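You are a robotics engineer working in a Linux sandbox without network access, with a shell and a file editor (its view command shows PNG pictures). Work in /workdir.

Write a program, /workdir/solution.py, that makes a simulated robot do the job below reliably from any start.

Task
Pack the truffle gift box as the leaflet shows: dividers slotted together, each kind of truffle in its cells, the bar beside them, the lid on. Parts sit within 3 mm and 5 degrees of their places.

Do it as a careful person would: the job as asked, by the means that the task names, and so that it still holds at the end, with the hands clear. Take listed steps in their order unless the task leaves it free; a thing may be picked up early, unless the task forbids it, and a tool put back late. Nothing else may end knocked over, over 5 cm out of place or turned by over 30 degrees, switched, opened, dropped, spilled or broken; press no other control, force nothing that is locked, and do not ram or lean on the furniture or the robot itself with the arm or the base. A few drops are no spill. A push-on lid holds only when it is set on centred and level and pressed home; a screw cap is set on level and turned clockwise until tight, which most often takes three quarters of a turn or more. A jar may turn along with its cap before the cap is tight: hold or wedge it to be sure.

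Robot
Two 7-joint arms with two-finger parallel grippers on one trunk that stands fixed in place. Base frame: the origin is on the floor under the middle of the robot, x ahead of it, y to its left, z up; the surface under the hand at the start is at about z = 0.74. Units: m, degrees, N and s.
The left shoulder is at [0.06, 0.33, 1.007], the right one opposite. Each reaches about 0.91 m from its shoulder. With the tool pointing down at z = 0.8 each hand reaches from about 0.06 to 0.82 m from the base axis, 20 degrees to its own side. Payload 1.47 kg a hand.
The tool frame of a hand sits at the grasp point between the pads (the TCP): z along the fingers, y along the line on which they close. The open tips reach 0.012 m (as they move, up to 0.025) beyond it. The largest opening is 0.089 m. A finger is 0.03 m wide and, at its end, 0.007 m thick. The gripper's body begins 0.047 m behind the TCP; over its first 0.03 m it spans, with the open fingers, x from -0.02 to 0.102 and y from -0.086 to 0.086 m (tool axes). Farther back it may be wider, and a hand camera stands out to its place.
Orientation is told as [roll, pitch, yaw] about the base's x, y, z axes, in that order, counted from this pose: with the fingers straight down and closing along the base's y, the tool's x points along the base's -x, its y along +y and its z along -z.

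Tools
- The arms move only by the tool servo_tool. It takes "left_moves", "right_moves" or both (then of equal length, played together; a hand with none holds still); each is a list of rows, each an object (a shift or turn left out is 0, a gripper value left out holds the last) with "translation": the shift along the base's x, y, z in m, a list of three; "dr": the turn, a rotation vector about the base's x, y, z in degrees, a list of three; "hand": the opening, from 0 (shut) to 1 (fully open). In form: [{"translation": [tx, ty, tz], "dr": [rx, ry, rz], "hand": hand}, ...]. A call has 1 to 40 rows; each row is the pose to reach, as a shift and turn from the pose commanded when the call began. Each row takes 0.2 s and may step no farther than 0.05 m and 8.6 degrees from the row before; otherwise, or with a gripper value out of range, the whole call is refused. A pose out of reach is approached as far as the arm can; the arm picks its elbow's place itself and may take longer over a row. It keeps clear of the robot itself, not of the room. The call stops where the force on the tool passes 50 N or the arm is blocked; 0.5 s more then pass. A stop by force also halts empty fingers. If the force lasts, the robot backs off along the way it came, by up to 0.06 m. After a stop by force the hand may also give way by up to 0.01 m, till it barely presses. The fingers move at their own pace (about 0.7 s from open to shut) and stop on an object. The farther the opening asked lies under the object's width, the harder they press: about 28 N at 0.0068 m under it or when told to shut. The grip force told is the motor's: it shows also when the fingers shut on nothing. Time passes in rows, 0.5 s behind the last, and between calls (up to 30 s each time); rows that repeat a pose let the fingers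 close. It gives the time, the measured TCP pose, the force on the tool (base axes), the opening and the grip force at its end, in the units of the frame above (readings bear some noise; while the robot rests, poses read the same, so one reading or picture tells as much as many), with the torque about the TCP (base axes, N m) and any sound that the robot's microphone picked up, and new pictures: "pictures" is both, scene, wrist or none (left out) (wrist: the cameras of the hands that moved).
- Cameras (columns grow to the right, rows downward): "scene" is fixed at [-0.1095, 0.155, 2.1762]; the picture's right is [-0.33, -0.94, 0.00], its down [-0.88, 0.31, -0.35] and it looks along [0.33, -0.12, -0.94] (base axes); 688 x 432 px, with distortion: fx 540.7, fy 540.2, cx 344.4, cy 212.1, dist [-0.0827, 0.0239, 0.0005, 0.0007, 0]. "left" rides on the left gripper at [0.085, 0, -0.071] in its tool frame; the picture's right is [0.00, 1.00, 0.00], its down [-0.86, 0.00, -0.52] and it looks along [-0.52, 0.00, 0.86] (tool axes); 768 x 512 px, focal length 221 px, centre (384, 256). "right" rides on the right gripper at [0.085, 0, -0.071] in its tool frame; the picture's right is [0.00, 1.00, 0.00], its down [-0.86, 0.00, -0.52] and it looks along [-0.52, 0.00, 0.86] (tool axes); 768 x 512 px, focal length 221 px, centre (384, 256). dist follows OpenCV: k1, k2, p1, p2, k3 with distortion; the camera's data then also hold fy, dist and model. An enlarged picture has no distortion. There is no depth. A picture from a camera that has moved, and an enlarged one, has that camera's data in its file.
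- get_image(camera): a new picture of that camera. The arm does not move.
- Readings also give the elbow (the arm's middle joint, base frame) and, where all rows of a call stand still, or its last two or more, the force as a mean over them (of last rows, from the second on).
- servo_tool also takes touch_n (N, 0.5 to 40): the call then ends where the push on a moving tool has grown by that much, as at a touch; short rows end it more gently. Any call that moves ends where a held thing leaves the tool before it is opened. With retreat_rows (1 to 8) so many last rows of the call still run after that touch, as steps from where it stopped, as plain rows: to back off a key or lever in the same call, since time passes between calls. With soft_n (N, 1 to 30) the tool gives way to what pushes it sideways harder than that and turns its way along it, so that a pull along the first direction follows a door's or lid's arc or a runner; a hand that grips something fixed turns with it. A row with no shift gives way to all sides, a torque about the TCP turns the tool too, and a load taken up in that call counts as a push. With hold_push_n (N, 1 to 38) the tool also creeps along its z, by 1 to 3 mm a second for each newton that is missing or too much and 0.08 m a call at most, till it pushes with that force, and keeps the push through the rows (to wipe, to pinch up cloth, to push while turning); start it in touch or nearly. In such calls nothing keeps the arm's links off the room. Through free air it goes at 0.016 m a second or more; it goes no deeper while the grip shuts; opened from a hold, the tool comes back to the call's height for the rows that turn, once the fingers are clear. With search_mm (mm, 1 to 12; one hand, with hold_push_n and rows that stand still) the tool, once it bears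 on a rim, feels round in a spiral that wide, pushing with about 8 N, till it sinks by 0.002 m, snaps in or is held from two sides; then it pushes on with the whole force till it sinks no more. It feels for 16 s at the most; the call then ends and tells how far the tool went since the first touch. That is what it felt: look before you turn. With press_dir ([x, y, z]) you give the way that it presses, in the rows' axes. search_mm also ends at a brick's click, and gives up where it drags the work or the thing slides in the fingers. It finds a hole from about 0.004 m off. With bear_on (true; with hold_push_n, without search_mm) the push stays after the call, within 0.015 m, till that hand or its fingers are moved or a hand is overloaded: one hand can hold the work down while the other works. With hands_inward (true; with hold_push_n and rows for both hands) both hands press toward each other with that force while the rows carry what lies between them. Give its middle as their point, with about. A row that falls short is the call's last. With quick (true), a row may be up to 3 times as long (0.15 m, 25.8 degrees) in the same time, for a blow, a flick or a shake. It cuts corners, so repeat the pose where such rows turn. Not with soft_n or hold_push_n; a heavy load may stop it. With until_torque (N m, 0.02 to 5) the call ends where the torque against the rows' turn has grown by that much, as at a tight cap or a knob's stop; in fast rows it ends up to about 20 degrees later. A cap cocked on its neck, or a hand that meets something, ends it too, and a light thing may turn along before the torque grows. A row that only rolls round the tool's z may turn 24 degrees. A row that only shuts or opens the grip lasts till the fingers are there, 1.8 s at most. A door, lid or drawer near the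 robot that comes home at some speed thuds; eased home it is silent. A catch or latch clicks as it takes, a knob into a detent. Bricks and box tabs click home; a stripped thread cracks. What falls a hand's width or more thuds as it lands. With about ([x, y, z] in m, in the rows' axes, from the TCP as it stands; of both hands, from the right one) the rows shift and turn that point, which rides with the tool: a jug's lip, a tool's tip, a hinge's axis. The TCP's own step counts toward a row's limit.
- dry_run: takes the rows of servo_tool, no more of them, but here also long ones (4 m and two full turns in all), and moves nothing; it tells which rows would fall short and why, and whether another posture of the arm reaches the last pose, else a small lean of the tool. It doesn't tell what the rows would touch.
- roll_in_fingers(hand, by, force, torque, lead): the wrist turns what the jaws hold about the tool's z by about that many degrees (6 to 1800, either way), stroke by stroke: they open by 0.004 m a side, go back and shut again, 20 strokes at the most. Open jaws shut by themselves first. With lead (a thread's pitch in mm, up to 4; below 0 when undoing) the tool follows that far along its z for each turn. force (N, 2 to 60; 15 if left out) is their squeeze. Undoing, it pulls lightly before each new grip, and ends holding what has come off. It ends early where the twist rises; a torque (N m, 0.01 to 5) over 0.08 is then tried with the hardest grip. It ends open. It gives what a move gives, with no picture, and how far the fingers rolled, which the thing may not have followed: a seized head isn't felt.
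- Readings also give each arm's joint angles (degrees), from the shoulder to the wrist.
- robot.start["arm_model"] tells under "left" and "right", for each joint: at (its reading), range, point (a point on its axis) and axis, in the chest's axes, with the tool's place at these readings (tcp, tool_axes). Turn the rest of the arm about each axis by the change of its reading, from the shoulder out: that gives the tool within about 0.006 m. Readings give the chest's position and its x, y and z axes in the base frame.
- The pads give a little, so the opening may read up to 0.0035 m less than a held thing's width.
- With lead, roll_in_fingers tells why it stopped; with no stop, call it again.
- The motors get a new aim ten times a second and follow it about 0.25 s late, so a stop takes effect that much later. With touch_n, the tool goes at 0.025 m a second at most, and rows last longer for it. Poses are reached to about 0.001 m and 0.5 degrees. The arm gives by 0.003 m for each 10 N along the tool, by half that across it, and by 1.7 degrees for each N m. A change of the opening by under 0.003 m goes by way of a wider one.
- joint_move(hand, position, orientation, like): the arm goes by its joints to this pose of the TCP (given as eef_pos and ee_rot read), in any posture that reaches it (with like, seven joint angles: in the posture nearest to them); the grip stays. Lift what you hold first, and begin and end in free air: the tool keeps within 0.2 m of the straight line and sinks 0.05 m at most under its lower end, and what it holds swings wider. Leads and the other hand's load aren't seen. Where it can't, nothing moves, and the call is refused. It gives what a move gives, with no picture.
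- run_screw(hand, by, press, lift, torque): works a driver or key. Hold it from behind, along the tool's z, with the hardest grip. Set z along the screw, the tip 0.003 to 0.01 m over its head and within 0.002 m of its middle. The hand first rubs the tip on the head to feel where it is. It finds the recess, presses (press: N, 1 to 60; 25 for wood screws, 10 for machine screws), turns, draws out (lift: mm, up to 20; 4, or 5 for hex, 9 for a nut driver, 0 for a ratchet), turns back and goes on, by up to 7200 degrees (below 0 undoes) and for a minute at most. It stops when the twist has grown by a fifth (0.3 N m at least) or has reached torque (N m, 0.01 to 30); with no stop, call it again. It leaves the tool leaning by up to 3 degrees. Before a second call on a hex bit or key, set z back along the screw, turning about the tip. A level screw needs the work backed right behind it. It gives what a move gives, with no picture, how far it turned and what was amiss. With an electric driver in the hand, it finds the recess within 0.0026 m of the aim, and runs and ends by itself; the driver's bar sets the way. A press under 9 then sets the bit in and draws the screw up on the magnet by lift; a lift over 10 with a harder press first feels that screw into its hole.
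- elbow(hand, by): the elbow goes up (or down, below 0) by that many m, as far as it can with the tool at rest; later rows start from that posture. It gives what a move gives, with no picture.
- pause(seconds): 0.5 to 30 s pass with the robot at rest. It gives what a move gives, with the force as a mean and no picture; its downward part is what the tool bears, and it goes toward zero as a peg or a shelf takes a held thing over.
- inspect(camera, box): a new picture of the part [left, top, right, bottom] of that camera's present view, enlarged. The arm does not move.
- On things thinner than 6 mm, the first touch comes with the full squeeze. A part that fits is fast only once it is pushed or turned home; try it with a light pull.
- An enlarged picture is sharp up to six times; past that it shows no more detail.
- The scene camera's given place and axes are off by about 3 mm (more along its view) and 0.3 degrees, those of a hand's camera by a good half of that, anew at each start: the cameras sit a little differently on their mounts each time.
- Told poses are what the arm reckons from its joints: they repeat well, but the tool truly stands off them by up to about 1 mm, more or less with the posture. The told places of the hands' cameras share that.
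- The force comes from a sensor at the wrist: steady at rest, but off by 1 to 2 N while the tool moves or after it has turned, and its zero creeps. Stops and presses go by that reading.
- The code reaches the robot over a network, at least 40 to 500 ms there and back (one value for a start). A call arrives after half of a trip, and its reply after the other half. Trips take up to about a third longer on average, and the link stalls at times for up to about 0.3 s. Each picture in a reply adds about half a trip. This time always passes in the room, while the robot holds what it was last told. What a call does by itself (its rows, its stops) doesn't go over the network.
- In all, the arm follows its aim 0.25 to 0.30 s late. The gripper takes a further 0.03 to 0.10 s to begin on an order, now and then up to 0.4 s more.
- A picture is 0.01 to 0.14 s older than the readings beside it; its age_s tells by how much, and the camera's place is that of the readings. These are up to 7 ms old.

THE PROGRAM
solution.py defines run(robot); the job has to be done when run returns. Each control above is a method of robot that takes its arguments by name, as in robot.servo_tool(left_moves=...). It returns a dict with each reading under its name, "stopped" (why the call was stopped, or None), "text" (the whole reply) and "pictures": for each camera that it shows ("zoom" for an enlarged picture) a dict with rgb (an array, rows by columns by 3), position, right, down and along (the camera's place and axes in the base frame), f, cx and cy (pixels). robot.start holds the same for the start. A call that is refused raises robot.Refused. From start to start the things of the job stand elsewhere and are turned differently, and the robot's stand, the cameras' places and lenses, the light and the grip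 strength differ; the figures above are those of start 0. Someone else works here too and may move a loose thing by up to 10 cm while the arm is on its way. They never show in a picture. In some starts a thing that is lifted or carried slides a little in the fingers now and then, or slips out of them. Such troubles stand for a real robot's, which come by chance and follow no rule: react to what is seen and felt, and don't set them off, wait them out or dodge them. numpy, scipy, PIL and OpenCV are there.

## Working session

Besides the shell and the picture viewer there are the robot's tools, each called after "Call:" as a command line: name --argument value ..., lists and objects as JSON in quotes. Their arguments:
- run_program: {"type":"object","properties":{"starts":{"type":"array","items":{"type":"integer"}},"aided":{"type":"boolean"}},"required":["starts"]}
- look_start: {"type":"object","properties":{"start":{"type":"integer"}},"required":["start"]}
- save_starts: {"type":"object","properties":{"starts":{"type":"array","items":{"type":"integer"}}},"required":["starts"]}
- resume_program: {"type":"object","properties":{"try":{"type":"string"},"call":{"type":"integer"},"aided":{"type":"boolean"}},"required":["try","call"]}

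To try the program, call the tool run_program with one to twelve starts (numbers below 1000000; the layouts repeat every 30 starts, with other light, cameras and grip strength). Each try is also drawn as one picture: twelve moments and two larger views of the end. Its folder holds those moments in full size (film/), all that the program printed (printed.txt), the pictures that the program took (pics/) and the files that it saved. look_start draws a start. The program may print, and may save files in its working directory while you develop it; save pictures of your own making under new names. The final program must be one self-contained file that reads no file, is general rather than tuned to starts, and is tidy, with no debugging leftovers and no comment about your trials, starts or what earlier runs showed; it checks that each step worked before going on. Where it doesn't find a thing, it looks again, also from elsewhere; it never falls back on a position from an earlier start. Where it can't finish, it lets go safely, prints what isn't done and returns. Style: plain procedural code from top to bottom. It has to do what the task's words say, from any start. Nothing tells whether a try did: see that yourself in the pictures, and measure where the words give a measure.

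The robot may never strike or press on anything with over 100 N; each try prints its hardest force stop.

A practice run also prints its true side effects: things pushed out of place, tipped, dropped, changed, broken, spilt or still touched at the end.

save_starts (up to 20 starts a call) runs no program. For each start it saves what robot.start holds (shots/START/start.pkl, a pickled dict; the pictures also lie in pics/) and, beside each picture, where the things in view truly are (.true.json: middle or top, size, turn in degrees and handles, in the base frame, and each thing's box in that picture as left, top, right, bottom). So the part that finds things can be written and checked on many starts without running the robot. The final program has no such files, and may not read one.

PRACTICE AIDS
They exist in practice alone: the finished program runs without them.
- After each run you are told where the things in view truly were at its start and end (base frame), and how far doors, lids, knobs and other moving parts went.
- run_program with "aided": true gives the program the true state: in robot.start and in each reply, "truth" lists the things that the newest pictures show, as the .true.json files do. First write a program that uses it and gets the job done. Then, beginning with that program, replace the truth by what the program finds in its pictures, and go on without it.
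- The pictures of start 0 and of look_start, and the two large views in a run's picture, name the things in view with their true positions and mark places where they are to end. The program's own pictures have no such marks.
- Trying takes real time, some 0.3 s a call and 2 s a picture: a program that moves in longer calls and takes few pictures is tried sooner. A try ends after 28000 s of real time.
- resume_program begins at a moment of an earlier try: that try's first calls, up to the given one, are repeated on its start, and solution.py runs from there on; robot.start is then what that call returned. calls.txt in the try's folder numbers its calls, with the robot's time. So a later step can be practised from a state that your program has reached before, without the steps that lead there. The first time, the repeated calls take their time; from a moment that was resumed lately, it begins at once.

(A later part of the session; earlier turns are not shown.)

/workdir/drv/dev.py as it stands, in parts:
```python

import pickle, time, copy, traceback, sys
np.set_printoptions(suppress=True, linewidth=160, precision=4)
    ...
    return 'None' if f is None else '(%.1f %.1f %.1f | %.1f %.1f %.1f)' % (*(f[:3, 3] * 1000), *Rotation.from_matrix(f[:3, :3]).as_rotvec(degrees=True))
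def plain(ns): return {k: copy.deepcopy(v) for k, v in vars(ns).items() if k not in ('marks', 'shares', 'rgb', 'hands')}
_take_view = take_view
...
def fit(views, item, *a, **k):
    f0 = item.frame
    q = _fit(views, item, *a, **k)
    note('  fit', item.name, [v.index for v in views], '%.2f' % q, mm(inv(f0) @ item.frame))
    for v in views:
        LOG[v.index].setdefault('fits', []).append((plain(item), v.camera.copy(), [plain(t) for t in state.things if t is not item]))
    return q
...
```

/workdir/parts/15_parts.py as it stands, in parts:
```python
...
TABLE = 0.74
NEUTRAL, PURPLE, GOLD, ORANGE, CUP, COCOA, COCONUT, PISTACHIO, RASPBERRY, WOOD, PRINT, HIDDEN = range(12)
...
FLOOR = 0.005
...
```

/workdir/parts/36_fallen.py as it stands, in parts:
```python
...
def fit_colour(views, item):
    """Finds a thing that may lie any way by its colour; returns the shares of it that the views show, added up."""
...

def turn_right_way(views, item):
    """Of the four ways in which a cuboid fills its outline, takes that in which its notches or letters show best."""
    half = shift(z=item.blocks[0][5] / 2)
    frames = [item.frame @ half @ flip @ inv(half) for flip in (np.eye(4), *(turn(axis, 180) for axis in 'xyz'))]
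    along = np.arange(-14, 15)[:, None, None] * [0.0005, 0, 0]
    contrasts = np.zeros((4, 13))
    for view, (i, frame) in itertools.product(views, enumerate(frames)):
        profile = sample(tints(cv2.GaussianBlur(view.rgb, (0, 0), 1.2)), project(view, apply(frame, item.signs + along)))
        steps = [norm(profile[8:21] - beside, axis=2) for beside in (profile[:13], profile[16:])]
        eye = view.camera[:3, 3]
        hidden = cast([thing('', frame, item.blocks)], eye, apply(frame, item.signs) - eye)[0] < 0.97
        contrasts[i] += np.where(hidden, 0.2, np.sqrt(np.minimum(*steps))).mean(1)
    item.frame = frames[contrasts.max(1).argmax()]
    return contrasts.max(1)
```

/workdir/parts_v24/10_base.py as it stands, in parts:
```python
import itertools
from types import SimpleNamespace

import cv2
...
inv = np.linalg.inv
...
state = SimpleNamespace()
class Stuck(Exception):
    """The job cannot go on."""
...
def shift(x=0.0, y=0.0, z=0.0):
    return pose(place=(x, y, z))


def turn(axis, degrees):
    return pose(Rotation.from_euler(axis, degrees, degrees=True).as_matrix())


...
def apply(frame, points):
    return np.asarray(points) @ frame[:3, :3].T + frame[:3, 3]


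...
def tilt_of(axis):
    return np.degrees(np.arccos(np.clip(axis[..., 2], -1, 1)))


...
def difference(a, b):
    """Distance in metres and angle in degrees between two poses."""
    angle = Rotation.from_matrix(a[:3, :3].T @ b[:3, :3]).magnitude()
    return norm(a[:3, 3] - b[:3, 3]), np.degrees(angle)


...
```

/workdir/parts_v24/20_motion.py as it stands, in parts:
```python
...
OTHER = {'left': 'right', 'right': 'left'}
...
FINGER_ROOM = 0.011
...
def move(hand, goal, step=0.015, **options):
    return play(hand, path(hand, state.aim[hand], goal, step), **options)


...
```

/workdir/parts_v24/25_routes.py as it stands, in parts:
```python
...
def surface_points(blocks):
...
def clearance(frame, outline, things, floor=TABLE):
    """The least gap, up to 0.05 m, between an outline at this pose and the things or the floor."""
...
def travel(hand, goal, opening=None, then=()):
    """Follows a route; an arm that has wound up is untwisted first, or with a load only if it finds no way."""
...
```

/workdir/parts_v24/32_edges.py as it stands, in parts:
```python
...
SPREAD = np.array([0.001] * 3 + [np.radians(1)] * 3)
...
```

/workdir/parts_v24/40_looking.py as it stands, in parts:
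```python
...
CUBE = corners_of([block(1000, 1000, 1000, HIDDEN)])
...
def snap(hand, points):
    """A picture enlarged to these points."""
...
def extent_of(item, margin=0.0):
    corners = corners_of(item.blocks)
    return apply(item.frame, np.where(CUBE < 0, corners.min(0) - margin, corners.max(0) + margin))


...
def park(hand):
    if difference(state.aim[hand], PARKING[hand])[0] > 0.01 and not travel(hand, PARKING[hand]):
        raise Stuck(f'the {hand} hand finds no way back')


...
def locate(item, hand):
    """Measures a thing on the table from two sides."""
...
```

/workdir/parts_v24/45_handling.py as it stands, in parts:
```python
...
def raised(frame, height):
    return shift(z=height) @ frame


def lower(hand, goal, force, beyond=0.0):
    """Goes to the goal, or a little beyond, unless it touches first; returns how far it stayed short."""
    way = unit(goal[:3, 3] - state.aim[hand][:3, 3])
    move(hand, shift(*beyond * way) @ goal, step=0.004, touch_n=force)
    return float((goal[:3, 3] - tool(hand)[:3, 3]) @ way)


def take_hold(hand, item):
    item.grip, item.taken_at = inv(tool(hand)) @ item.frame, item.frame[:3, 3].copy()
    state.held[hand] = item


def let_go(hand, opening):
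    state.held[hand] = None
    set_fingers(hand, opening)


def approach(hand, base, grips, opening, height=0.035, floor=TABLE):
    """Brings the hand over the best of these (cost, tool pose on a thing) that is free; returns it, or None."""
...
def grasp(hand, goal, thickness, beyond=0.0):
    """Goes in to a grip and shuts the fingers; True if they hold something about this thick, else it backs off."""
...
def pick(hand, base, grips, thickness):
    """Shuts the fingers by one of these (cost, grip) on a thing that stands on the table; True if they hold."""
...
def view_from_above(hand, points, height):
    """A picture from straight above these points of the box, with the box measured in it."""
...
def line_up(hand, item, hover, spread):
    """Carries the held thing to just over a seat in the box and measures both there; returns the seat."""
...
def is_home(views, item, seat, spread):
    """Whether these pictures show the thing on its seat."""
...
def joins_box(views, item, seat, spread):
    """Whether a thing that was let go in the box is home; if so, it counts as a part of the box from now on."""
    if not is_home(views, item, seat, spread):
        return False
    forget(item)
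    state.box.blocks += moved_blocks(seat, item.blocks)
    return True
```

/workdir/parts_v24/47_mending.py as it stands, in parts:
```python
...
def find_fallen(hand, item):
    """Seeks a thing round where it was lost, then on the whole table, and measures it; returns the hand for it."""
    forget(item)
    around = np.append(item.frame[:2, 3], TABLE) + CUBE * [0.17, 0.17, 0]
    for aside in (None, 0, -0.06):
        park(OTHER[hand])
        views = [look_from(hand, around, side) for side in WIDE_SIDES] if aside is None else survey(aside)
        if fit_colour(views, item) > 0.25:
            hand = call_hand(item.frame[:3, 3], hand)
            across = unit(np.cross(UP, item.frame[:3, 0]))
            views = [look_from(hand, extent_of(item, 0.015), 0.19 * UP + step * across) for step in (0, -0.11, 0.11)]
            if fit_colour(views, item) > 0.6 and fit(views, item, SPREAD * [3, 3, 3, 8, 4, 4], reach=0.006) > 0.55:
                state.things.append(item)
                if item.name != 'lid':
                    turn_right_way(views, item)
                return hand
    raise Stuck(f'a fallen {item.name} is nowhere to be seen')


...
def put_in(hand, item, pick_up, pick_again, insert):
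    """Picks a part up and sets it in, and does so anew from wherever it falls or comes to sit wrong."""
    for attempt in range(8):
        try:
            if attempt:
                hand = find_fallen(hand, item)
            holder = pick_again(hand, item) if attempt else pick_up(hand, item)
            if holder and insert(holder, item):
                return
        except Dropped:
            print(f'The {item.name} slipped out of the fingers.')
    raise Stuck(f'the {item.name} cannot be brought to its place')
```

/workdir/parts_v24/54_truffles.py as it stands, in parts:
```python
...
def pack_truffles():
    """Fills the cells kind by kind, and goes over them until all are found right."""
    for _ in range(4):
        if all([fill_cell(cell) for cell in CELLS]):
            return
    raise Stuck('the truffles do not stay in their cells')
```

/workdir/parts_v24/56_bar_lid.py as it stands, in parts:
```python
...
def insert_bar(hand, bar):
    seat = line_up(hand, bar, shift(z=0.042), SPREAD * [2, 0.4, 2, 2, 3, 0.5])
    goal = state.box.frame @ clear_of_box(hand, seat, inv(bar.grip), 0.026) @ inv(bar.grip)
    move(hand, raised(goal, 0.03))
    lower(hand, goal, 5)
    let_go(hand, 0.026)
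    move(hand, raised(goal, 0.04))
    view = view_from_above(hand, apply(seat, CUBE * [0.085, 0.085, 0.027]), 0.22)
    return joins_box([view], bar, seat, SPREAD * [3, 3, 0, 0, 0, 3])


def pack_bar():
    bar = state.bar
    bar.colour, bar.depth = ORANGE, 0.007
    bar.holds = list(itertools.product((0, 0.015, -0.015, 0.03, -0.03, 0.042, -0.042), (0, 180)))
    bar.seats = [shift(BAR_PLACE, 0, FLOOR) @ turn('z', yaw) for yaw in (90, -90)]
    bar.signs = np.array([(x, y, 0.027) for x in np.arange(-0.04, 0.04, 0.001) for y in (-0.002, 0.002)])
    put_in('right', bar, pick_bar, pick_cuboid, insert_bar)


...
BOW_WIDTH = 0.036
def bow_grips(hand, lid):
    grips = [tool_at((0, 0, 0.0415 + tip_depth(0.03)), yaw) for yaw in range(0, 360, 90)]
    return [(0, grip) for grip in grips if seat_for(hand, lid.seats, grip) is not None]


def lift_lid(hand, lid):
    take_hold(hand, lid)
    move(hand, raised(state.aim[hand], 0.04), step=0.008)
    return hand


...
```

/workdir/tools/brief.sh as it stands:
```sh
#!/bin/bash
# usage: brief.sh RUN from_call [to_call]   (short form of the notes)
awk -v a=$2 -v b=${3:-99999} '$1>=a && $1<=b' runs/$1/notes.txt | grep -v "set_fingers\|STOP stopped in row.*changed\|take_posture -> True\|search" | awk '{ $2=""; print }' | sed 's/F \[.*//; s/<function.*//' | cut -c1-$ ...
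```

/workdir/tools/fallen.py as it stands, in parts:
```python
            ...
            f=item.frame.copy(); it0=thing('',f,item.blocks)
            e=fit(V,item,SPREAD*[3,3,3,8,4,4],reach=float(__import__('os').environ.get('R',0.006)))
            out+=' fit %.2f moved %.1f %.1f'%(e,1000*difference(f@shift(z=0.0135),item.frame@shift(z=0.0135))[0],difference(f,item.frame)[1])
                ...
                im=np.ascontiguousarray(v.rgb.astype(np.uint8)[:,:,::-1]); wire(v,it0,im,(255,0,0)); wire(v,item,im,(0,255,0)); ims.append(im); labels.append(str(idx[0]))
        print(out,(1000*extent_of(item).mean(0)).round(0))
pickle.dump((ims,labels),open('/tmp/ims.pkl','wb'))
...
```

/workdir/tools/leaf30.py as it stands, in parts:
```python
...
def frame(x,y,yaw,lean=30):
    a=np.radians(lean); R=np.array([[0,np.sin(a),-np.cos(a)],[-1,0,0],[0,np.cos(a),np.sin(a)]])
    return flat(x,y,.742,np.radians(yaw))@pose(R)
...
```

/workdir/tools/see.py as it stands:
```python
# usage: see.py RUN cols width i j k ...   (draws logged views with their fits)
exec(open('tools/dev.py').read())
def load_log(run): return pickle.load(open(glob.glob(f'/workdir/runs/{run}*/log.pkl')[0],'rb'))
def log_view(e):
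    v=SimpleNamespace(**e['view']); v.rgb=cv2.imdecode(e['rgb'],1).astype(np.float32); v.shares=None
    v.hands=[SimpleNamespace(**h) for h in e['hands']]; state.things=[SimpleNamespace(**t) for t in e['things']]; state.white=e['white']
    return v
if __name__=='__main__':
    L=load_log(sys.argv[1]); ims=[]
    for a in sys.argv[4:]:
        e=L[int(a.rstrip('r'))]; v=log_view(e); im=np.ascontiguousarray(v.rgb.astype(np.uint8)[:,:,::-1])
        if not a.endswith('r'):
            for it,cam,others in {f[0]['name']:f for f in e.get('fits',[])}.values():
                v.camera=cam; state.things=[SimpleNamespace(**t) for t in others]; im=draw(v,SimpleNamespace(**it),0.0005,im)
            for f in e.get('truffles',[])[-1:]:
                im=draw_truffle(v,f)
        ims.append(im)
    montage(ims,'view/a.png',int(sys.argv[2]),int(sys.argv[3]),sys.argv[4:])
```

View /workdir/view/a.png

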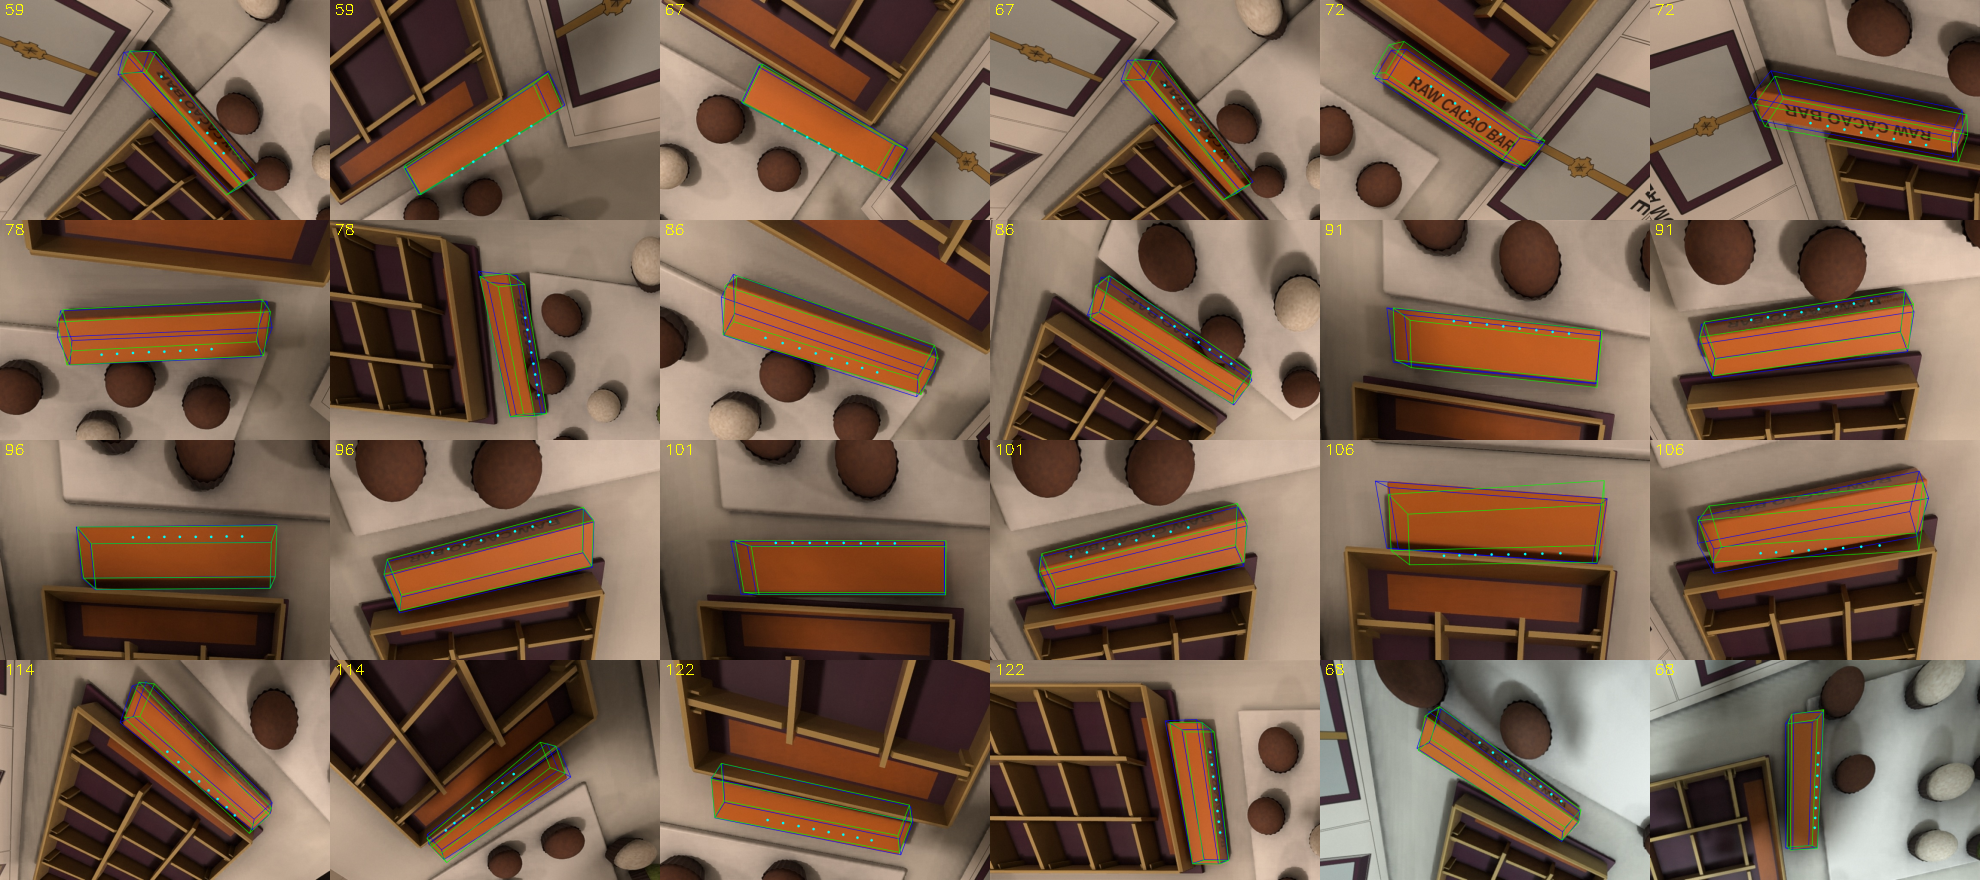

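```bash
cd /workdir && cat > tools/sub.py <<'E'
def sub(f,a,b):
    s=open('/workdir/parts/'+f).read(); assert s.count(a)==1,(f,a,s.count(a)); open('/workdir/parts/'+f,'w').write(s.replace(a,b))
E
python3 - <<'E'
exec(open('tools/sub.py').read())
sub('36_fallen.py','''def turn_right_way(views, item):
    """Of the four ways in which a cuboid fills its outline, takes that in which its notches or letters show best."""
    half = shift(z=item.blocks[0][5] / 2)
    frames = [item.frame @ half @ flip @ inv(half) for flip in (np.eye(4), *(turn(axis, 180) for axis in 'xyz'))]
''','''def turned_in_place(item, axis, degrees):
    half = shift(z=item.blocks[0][5] / 2)
    return item.frame @ half @ turn(axis, degrees) @ inv(half)


def fit_fallen(views, item):
    """Fits a roughly known thing to its edges, the bar from several rolls; returns the share that agrees."""
    results = []
    for item.frame in [turned_in_place(item, 'x', roll) for roll in range(0, 180, 30 if item.name == 'bar' else 180)]:
        share = fit([copy(view) for view in views], item, SPREAD * [3, 3, 3, 8, 4, 4], reach=0.006)
        results.append((share * (extent_of(item)[:, 2].min() > TABLE - 0.005), item.frame))
    share, item.frame = max(results, key=lambda result: result[0])
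    return share


def turn_right_way(views, item):
    """Of the four ways in which a cuboid fills its outline, takes that in which its notches or letters show best."""
    frames = [item.frame] + [turned_in_place(item, axis, 180) for axis in 'xyz']
''')
sub('10_base.py',"import itertools\n","import itertools\nfrom copy import copy\n")
sub('47_mending.py',"fit(views, item, SPREAD * [3, 3, 3, 8, 4, 4], reach=0.006) > 0.55","fit_fallen(views, item) > 0.55")
s=open('tools/fallen.py').read()
s=s.replace("e=fit(V,item,SPREAD*[3,3,3,8,4,4],reach=float(__import__('os').environ.get('R',0.006)))","e=fit_fallen(V,item)").replace("print(out,","if len(idx)==3 or name=='lid': print(out,")
open('tools/fallen.py','w').write(s)
s=open('drv/dev.py').read()
s=s.replace("import pickle, time, copy,","from copy import deepcopy\nimport pickle, time,").replace("copy.deepcopy","deepcopy")
open('drv/dev.py','w').write(s)
E
python3 tools/fallen.py lid 030_start12; cp view/a.png view/b.png; python3 tools/fallen.py bar 030_start6 030_start9 030_start25 030_start12
```

```text
start12 72 1.14 [515. 354. 773.]
start12 74 2.02 fit 0.91 moved 0.9 0.4 low -0.8 roll 5 [513. 354. 775.]
start12 77 1.59 [512. 354. 774.]
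start12 82 1.73 fit 0.91 moved 0.7 0.3 low -0.5 roll 5 [512. 353. 775.]
start12 85 1.52 [514. 353. 769.]
start12 90 1.72 fit 0.91 moved 0.8 0.4 low -0.4 roll 5 [512. 353. 775.]
start12 94 1.16 [487. 369. 768.]
start12 96 1.62 fit 0.86 moved 1.0 0.7 low -0.2 roll 0 [486. 368. 768.]
start12 99 1.55 [486. 368. 768.]
start12 104 1.63 fit 0.92 moved 0.7 0.2 low -0.5 roll 0 [486. 368. 768.]
start12 107 1.42 [486. 368. 768.]
start12 112 1.65 fit 0.92 moved 0.5 0.1 low -0.5 roll 0 [486. 368. 768.]
start6 59 2.48 fit 0.56 moved 0.3 3.2 [0.73 0.6  0.6  0.73] low -3.4 roll 69 [ 533. -142.  756.]
start6 67 2.46 fit 0.58 moved 0.2 6.0 [0.81 0.6  0.6  0.8 ] low -3.0 roll 74 [ 533. -142.  756.]
start6 72 1.85 fit 0.55 moved 4.1 67.7 [0.49 0.72 0.72 0.49] low 7.3 roll 73 [ 536. -115.  760.]
start6 78 2.45 fit 0.94 moved 1.7 153.6 [0.75 0.53 0.53 0.75] low -0.6 roll 83 [ 484. -141.  752.]
start6 86 2.41 fit 0.90 moved 1.7 159.7 [0.74 0.54 0.54 0.74] low -0.5 roll 83 [ 484. -141.  752.]
start6 91 2.44 fit 0.93 moved 3.4 169.7 [0.57 0.69 0.69 0.57] low -2.4 roll 93 [ 482. -132.  748.]
start6 96 2.09 fit 0.86 moved 1.6 0.4 [0.68 0.58 0.59 0.68] low -2.2 roll 92 [ 481. -123.  748.]
start6 101 2.17 fit 0.88 moved 3.1 2.6 [0.69 0.54 0.54 0.69] low -2.8 roll 85 [ 481. -124.  748.]
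start6 106 1.92 fit 0.60 moved 5.8 157.8 [0.59 0.66 0.66 0.59] low -2.9 roll 90 [ 481. -111.  748.]
start6 114 1.62 fit 0.57 moved 2.7 173.6 [0.62 0.62 0.62 0.62] low -4.7 roll 92 [ 481. -112.  748.]
start6 122 1.81 fit 0.89 moved 2.3 3.7 [0.64 0.52 0.52 0.64] low -3.7 roll 90 [ 482. -112.  748.]
start9 68 2.62 fit 0.89 moved 1.1 166.9 [0.64 0.6  0.6  0.64] low -1.4 roll 83 [ 546. -128.  751.]
start9 73 2.64 fit 0.81 moved 2.5 168.5 [0.63 0.62 0.62 0.63] low -2.6 roll 86 [ 550. -113.  748.]
start9 78 2.37 fit 0.97 moved 0.9 7.9 [0.65 0.6  0.6  0.65] low -2.9 roll 97 [ 551. -100.  748.]
start9 83 2.08 fit 0.88 moved 1.5 5.1 [0.66 0.6  0.6  0.66] low -1.2 roll 89 [552. -85. 750.]
start9 91 2.39 fit 0.96 moved 1.5 9.3 [0.6  0.53 0.53 0.6 ] low -2.8 roll 84 [501. -97. 748.]
start9 99 2.26 fit 0.98 moved 2.5 12.4 [0.59 0.62 0.63 0.59] low -2.9 roll 97 [501. -97. 748.]
start9 104 2.40 fit 0.97 moved 1.4 8.2 [0.58 0.5  0.5  0.58] low -3.1 roll 83 [502. -96. 748.]
start9 109 2.38 fit 0.96 moved 1.6 1.5 [0.69 0.52 0.52 0.69] low -2.6 roll 93 [502. -95. 748.]
start9 117 2.29 fit 0.99 moved 3.0 11.4 [0.6  0.51 0.51 0.6 ] low -3.1 roll 84 [502. -96. 748.]
start25 82 2.14 fit 0.89 moved 0.9 2.5 [1.29 0.6  0.6  1.29] low 23.7 roll 2 [417. 107. 779.]
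start25 88 1.75 fit 0.89 moved 3.2 102.7 [0.52 0.69 0.69 0.52] low 8.2 roll 83 [411. 124. 760.]
start25 97 1.64 fit 0.93 moved 1.0 5.0 [1.35 0.6  0.6  1.34] low 4.4 roll 0 [401. 122. 758.]
start12 55 2.47 fit 0.99 moved 1.2 176.4 [1.45 0.6  0.6  1.45] low -0.5 roll 0 [ 574. -128.  753.]
start12 61 2.34 fit 0.90 moved 2.6 10.4 [1.47 0.6  0.6  1.47] low 26.7 roll 1 [549. -66. 780.]
```

```bash
cd /workdir && python3 tools/see.py 030_start6 3 560 59r 60r 61r 72r 73r 74r
```

```text
(no output)
```

View /workdir/view/a.png

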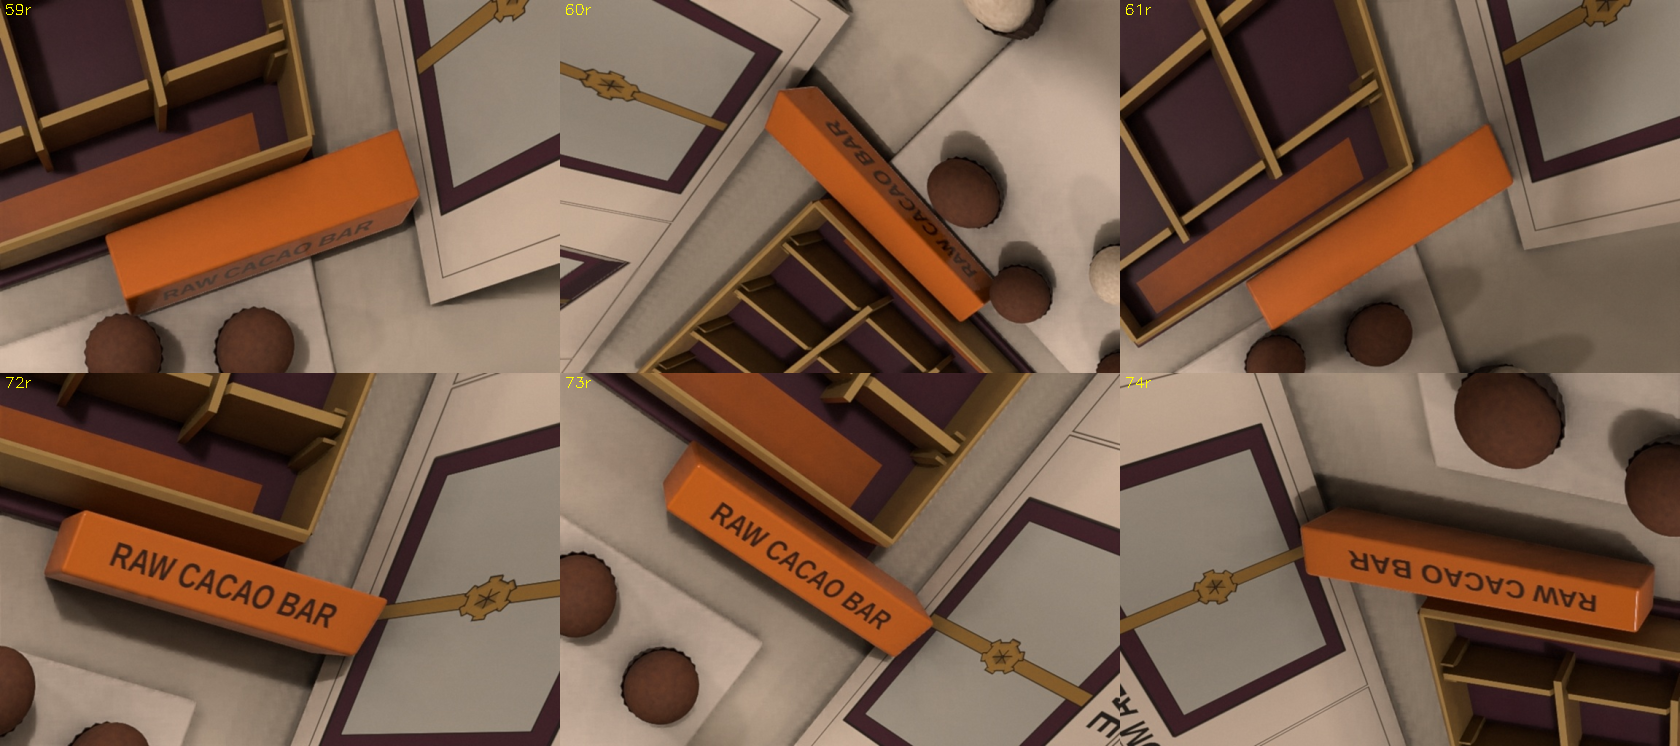

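```bash
cd /workdir && python3 - <<'E'
exec(open('tools/sub.py').read())
s=open('parts/36_fallen.py').read()
a=s.index('def turned_in_place'); b=s.index('    along = np.arange(-14, 15)')
s=s[:a]+'''def turn_right_way(views, item):
    """Of the four ways in which a cuboid fills its outline, takes that in which its notches or letters show best."""
    half = shift(z=item.blocks[0][5] / 2)
    frames = [item.frame @ half @ flip @ inv(half) for flip in (np.eye(4), *(turn(axis, 180) for axis in 'xyz'))]
'''+s[b:]
open('parts/36_fallen.py','w').write(s)
sub('10_base.py',"from copy import copy\n","")
sub('47_mending.py',"    for aside in (None, 0, -0.06):\n        park(OTHER[hand])","    for aside, enough in ((None, 0.55), (0, 0.45), (-0.06, 0.35)):\n        park(OTHER[hand])")
sub('47_mending.py',"            if fit_colour(views, item) > 0.6 and fit_fallen(views, item) > 0.55:\n",
"""            if (fit_colour(views, item) > 0.6 and fit(views, item, SPREAD * [3, 3, 3, 8, 4, 4], reach=0.006) > enough
                    and extent_of(item)[:, 2].min() > TABLE - 0.006):
""")
sub('47_mending.py','''    """Picks a part up and sets it in, and does so anew from wherever it falls or comes to sit wrong."""''',
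'''    """Picks a part up and sets it in, anew from wherever it falls or sits wrong; True if it went in at once."""''')
sub('47_mending.py',"""            if holder and insert(holder, item):
                return
""","""            if holder and insert(holder, item):
                return attempt == 0
""")
sub('56_bar_lid.py','''    view = view_from_above(hand, apply(seat, CUBE * [0.085, 0.085, 0.027]), 0.22)
    return joins_box([view], bar, seat, SPREAD * [3, 3, 0, 0, 0, 3])
''','''    views = [view_from_above(hand, apply(seat @ shift(y=side), CUBE * [0.085, 0.085, 0.027]), 0.22)
             for side in (-0.025, 0.025)]
    turn_right_way(views, bar)
    return tilt_of(bar.frame[:3, 2]) < 90 and joins_box(views, bar, seat, SPREAD * [3, 3, 0, 0, 0, 3])
''')
sub('56_bar_lid.py',"    put_in('right', bar, pick_bar, pick_cuboid, insert_bar)\n","    if not put_in('right', bar, pick_bar, pick_cuboid, insert_bar):\n        pack_truffles()\n")
s=open('parts/56_bar_lid.py').read()
a=s.index('def lift_lid')
s=s[:a]+'''def seat_under(lid):
    """The seat over which the lid sits squarely on the box, or None."""
    for seat in lid.seats:
        distance, angle = difference(lid.frame, state.box.frame @ seat)
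        if distance < 0.008 and angle < 2:
            return seat
    return None


def pick_lid(hand, lid):
    park(OTHER[hand])
    locate(lid, hand)
    if not pick(hand, lid, bow_grips(hand, lid), BOW_WIDTH):
        return None
    lid.first_place = lid.frame
    take_hold(hand, lid)
    move(hand, raised(state.aim[hand], 0.04), step=0.008)
    return hand


def pick_fallen_lid(hand, lid):
    """Takes the lid however it lies; one that fell askew on the box is laid aside until the truffles are checked."""
    grip = approach(hand, lid, bow_grips(hand, lid), BOW_WIDTH + FINGER_ROOM)
    if (grip is None or fit([snap(hand, extent_of(lid, 0.01))], lid, SPREAD * 2, reach=0.006) < 0.45
            or not grasp(hand, lid.frame @ grip, BOW_WIDTH)):
        return None
    take_hold(hand, lid)
    if seat_under(lid) is not None:
        return hand
    on_box = clearance(lid.frame, surface_points(lid.blocks), [state.box], 0) < 0.003
    move(hand, raised(state.aim[hand], 0.045), step=0.008)
    aside = lid.first_place @ inv(lid.grip)
    if not (on_box and travel(hand, raised(aside, 0.02), then=[aside])):
        return hand
    lower(hand, aside, 4, beyond=0.004)
    let_go(hand, BOW_WIDTH + FINGER_ROOM)
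    move(hand, raised(aside, 0.05))
    pack_truffles()
    return pick_lid('left', lid)


def lower_lid(hand, lid):
    """Brings the held lid level over the box and down on it; returns its seat."""
    for _ in range(4):
        seat = line_up(hand, lid, shift(z=0.04), SPREAD * [2, 2, 2, 3, 3, 3])
        goal = state.box.frame @ seat @ inv(lid.grip)
        move(hand, raised(goal, 0.034))
        if lower(hand, goal, 6) < 0.003:
            return seat
        move(hand, raised(goal, 0.04), step=0.006)
    raise Stuck('the lid does not go on')


def set_lid_on(hand, lid):
    """Sets the lid on and presses it home; True if it is seen to be there."""
    seat = lower_lid(hand, lid) if seat_under(lid) is None else seat_under(lid)
    lower(hand, raised(state.aim[hand], -0.012), 15)
    let_go(hand, BOW_WIDTH + FINGER_ROOM)
    move(hand, raised(state.aim[hand], 0.055))
    return is_home([snap(h, extent_of(lid, 0.01)) for h in (hand, OTHER[hand])], lid, seat, SPREAD * 2)


def close_lid():
    lid = state.lid
    lid.colour, lid.first_place = PURPLE, lid.frame
    lid.seats = [shift(z=FLOOR) @ turn('z', yaw) for yaw in (0, 180)]
    put_in('left', lid, pick_lid, pick_fallen_lid, set_lid_on)
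'''
open('parts/56_bar_lid.py','w').write(s)
E
./build.sh dev; grep -n "close_lid\|pack_bar" runs/023_start{4,8}/notes.txt; ls runs/023_start4 | head -50; tools/brief.sh 023_start4 $(grep "> close_lid" runs/023_start4/notes.txt | awk '{print $1}') | head -30
```

```text
1984 solution.py
runs/023_start4/notes.txt:458: 620 1133.8 > pack_bar
runs/023_start4/notes.txt:476: 650 1185.7 > close_lid
runs/023_start8/notes.txt:458: 665  966.1 > pack_bar
runs/023_start8/notes.txt:486: 720 1037.4 > close_lid
calls.txt
film
film.png
log.pkl
notes.txt
pics
printed.txt
solution.py
state_104.pkl
state_122.pkl
state_140.pkl
state_158.pkl
state_176.pkl
state_21.pkl
state_222.pkl
state_249.pkl
state_275.pkl
state_302.pkl
state_352.pkl
state_36.pkl
state_382.pkl
state_412.pkl
state_439.pkl
state_468.pkl
state_494.pkl
state_531.pkl
state_557.pkl
state_563.pkl
state_569.pkl
state_575.pkl
state_581.pkl
state_587.pkl
state_59.pkl
state_590.pkl
state_593.pkl
state_599.pkl
state_602.pkl
state_608.pkl
state_614.pkl
state_620.pkl
state_650.pkl
state_679.pkl
state_68.pkl
state_681.pkl
state_86.pkl
650  fit box [149] 0.85 (0.0 0.1 0.8 | -0.3 -0.3 0.0)
650  fit bar [149] 0.82 (-0.1 0.4 -0.0 | 0.0 0.0 -0.0)
650  is_home -> True
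650  > close_lid
650  > put_in left lid 
652  > locate lid left
658  fit lid [150, 151] 0.94 (4.2 0.0 1.0 | -0.1 -0.0 1.6)
660  approach -> (0.0 0.0 66.0 | 180.0 -0.0 0.0)
661  fit lid [152] 0.77 (-0.5 0.5 -0.5 | 0.1 -0.0 -0.1)
663  lower -> 0.0003 
664  grasp -> True
672  fit box [154, 155] 0.76 (1.0 0.3 0.5 | 0.4 -0.1 -0.1)
672  fit lid [154, 155] 0.87 (-0.1 -0.2 0.6 | -0.1 0.0 0.1)
672  fit lid [154] 0.93 (0.1 0.1 0.0 | 0.0 -0.0 -0.1)
674  lower -> 0.0005 
675  lower -> 0.0085 
679  fit lid [156, 157] 0.96 (-0.4 -0.0 0.1 | -0.3 -0.1 0.1)
679  is_home -> True
679  > withdraw left j [-2, 18, 46, 119, -17, 49, 148]
681  > withdraw right j [-49, -75, 18, 161, 48, 92, 93]
```

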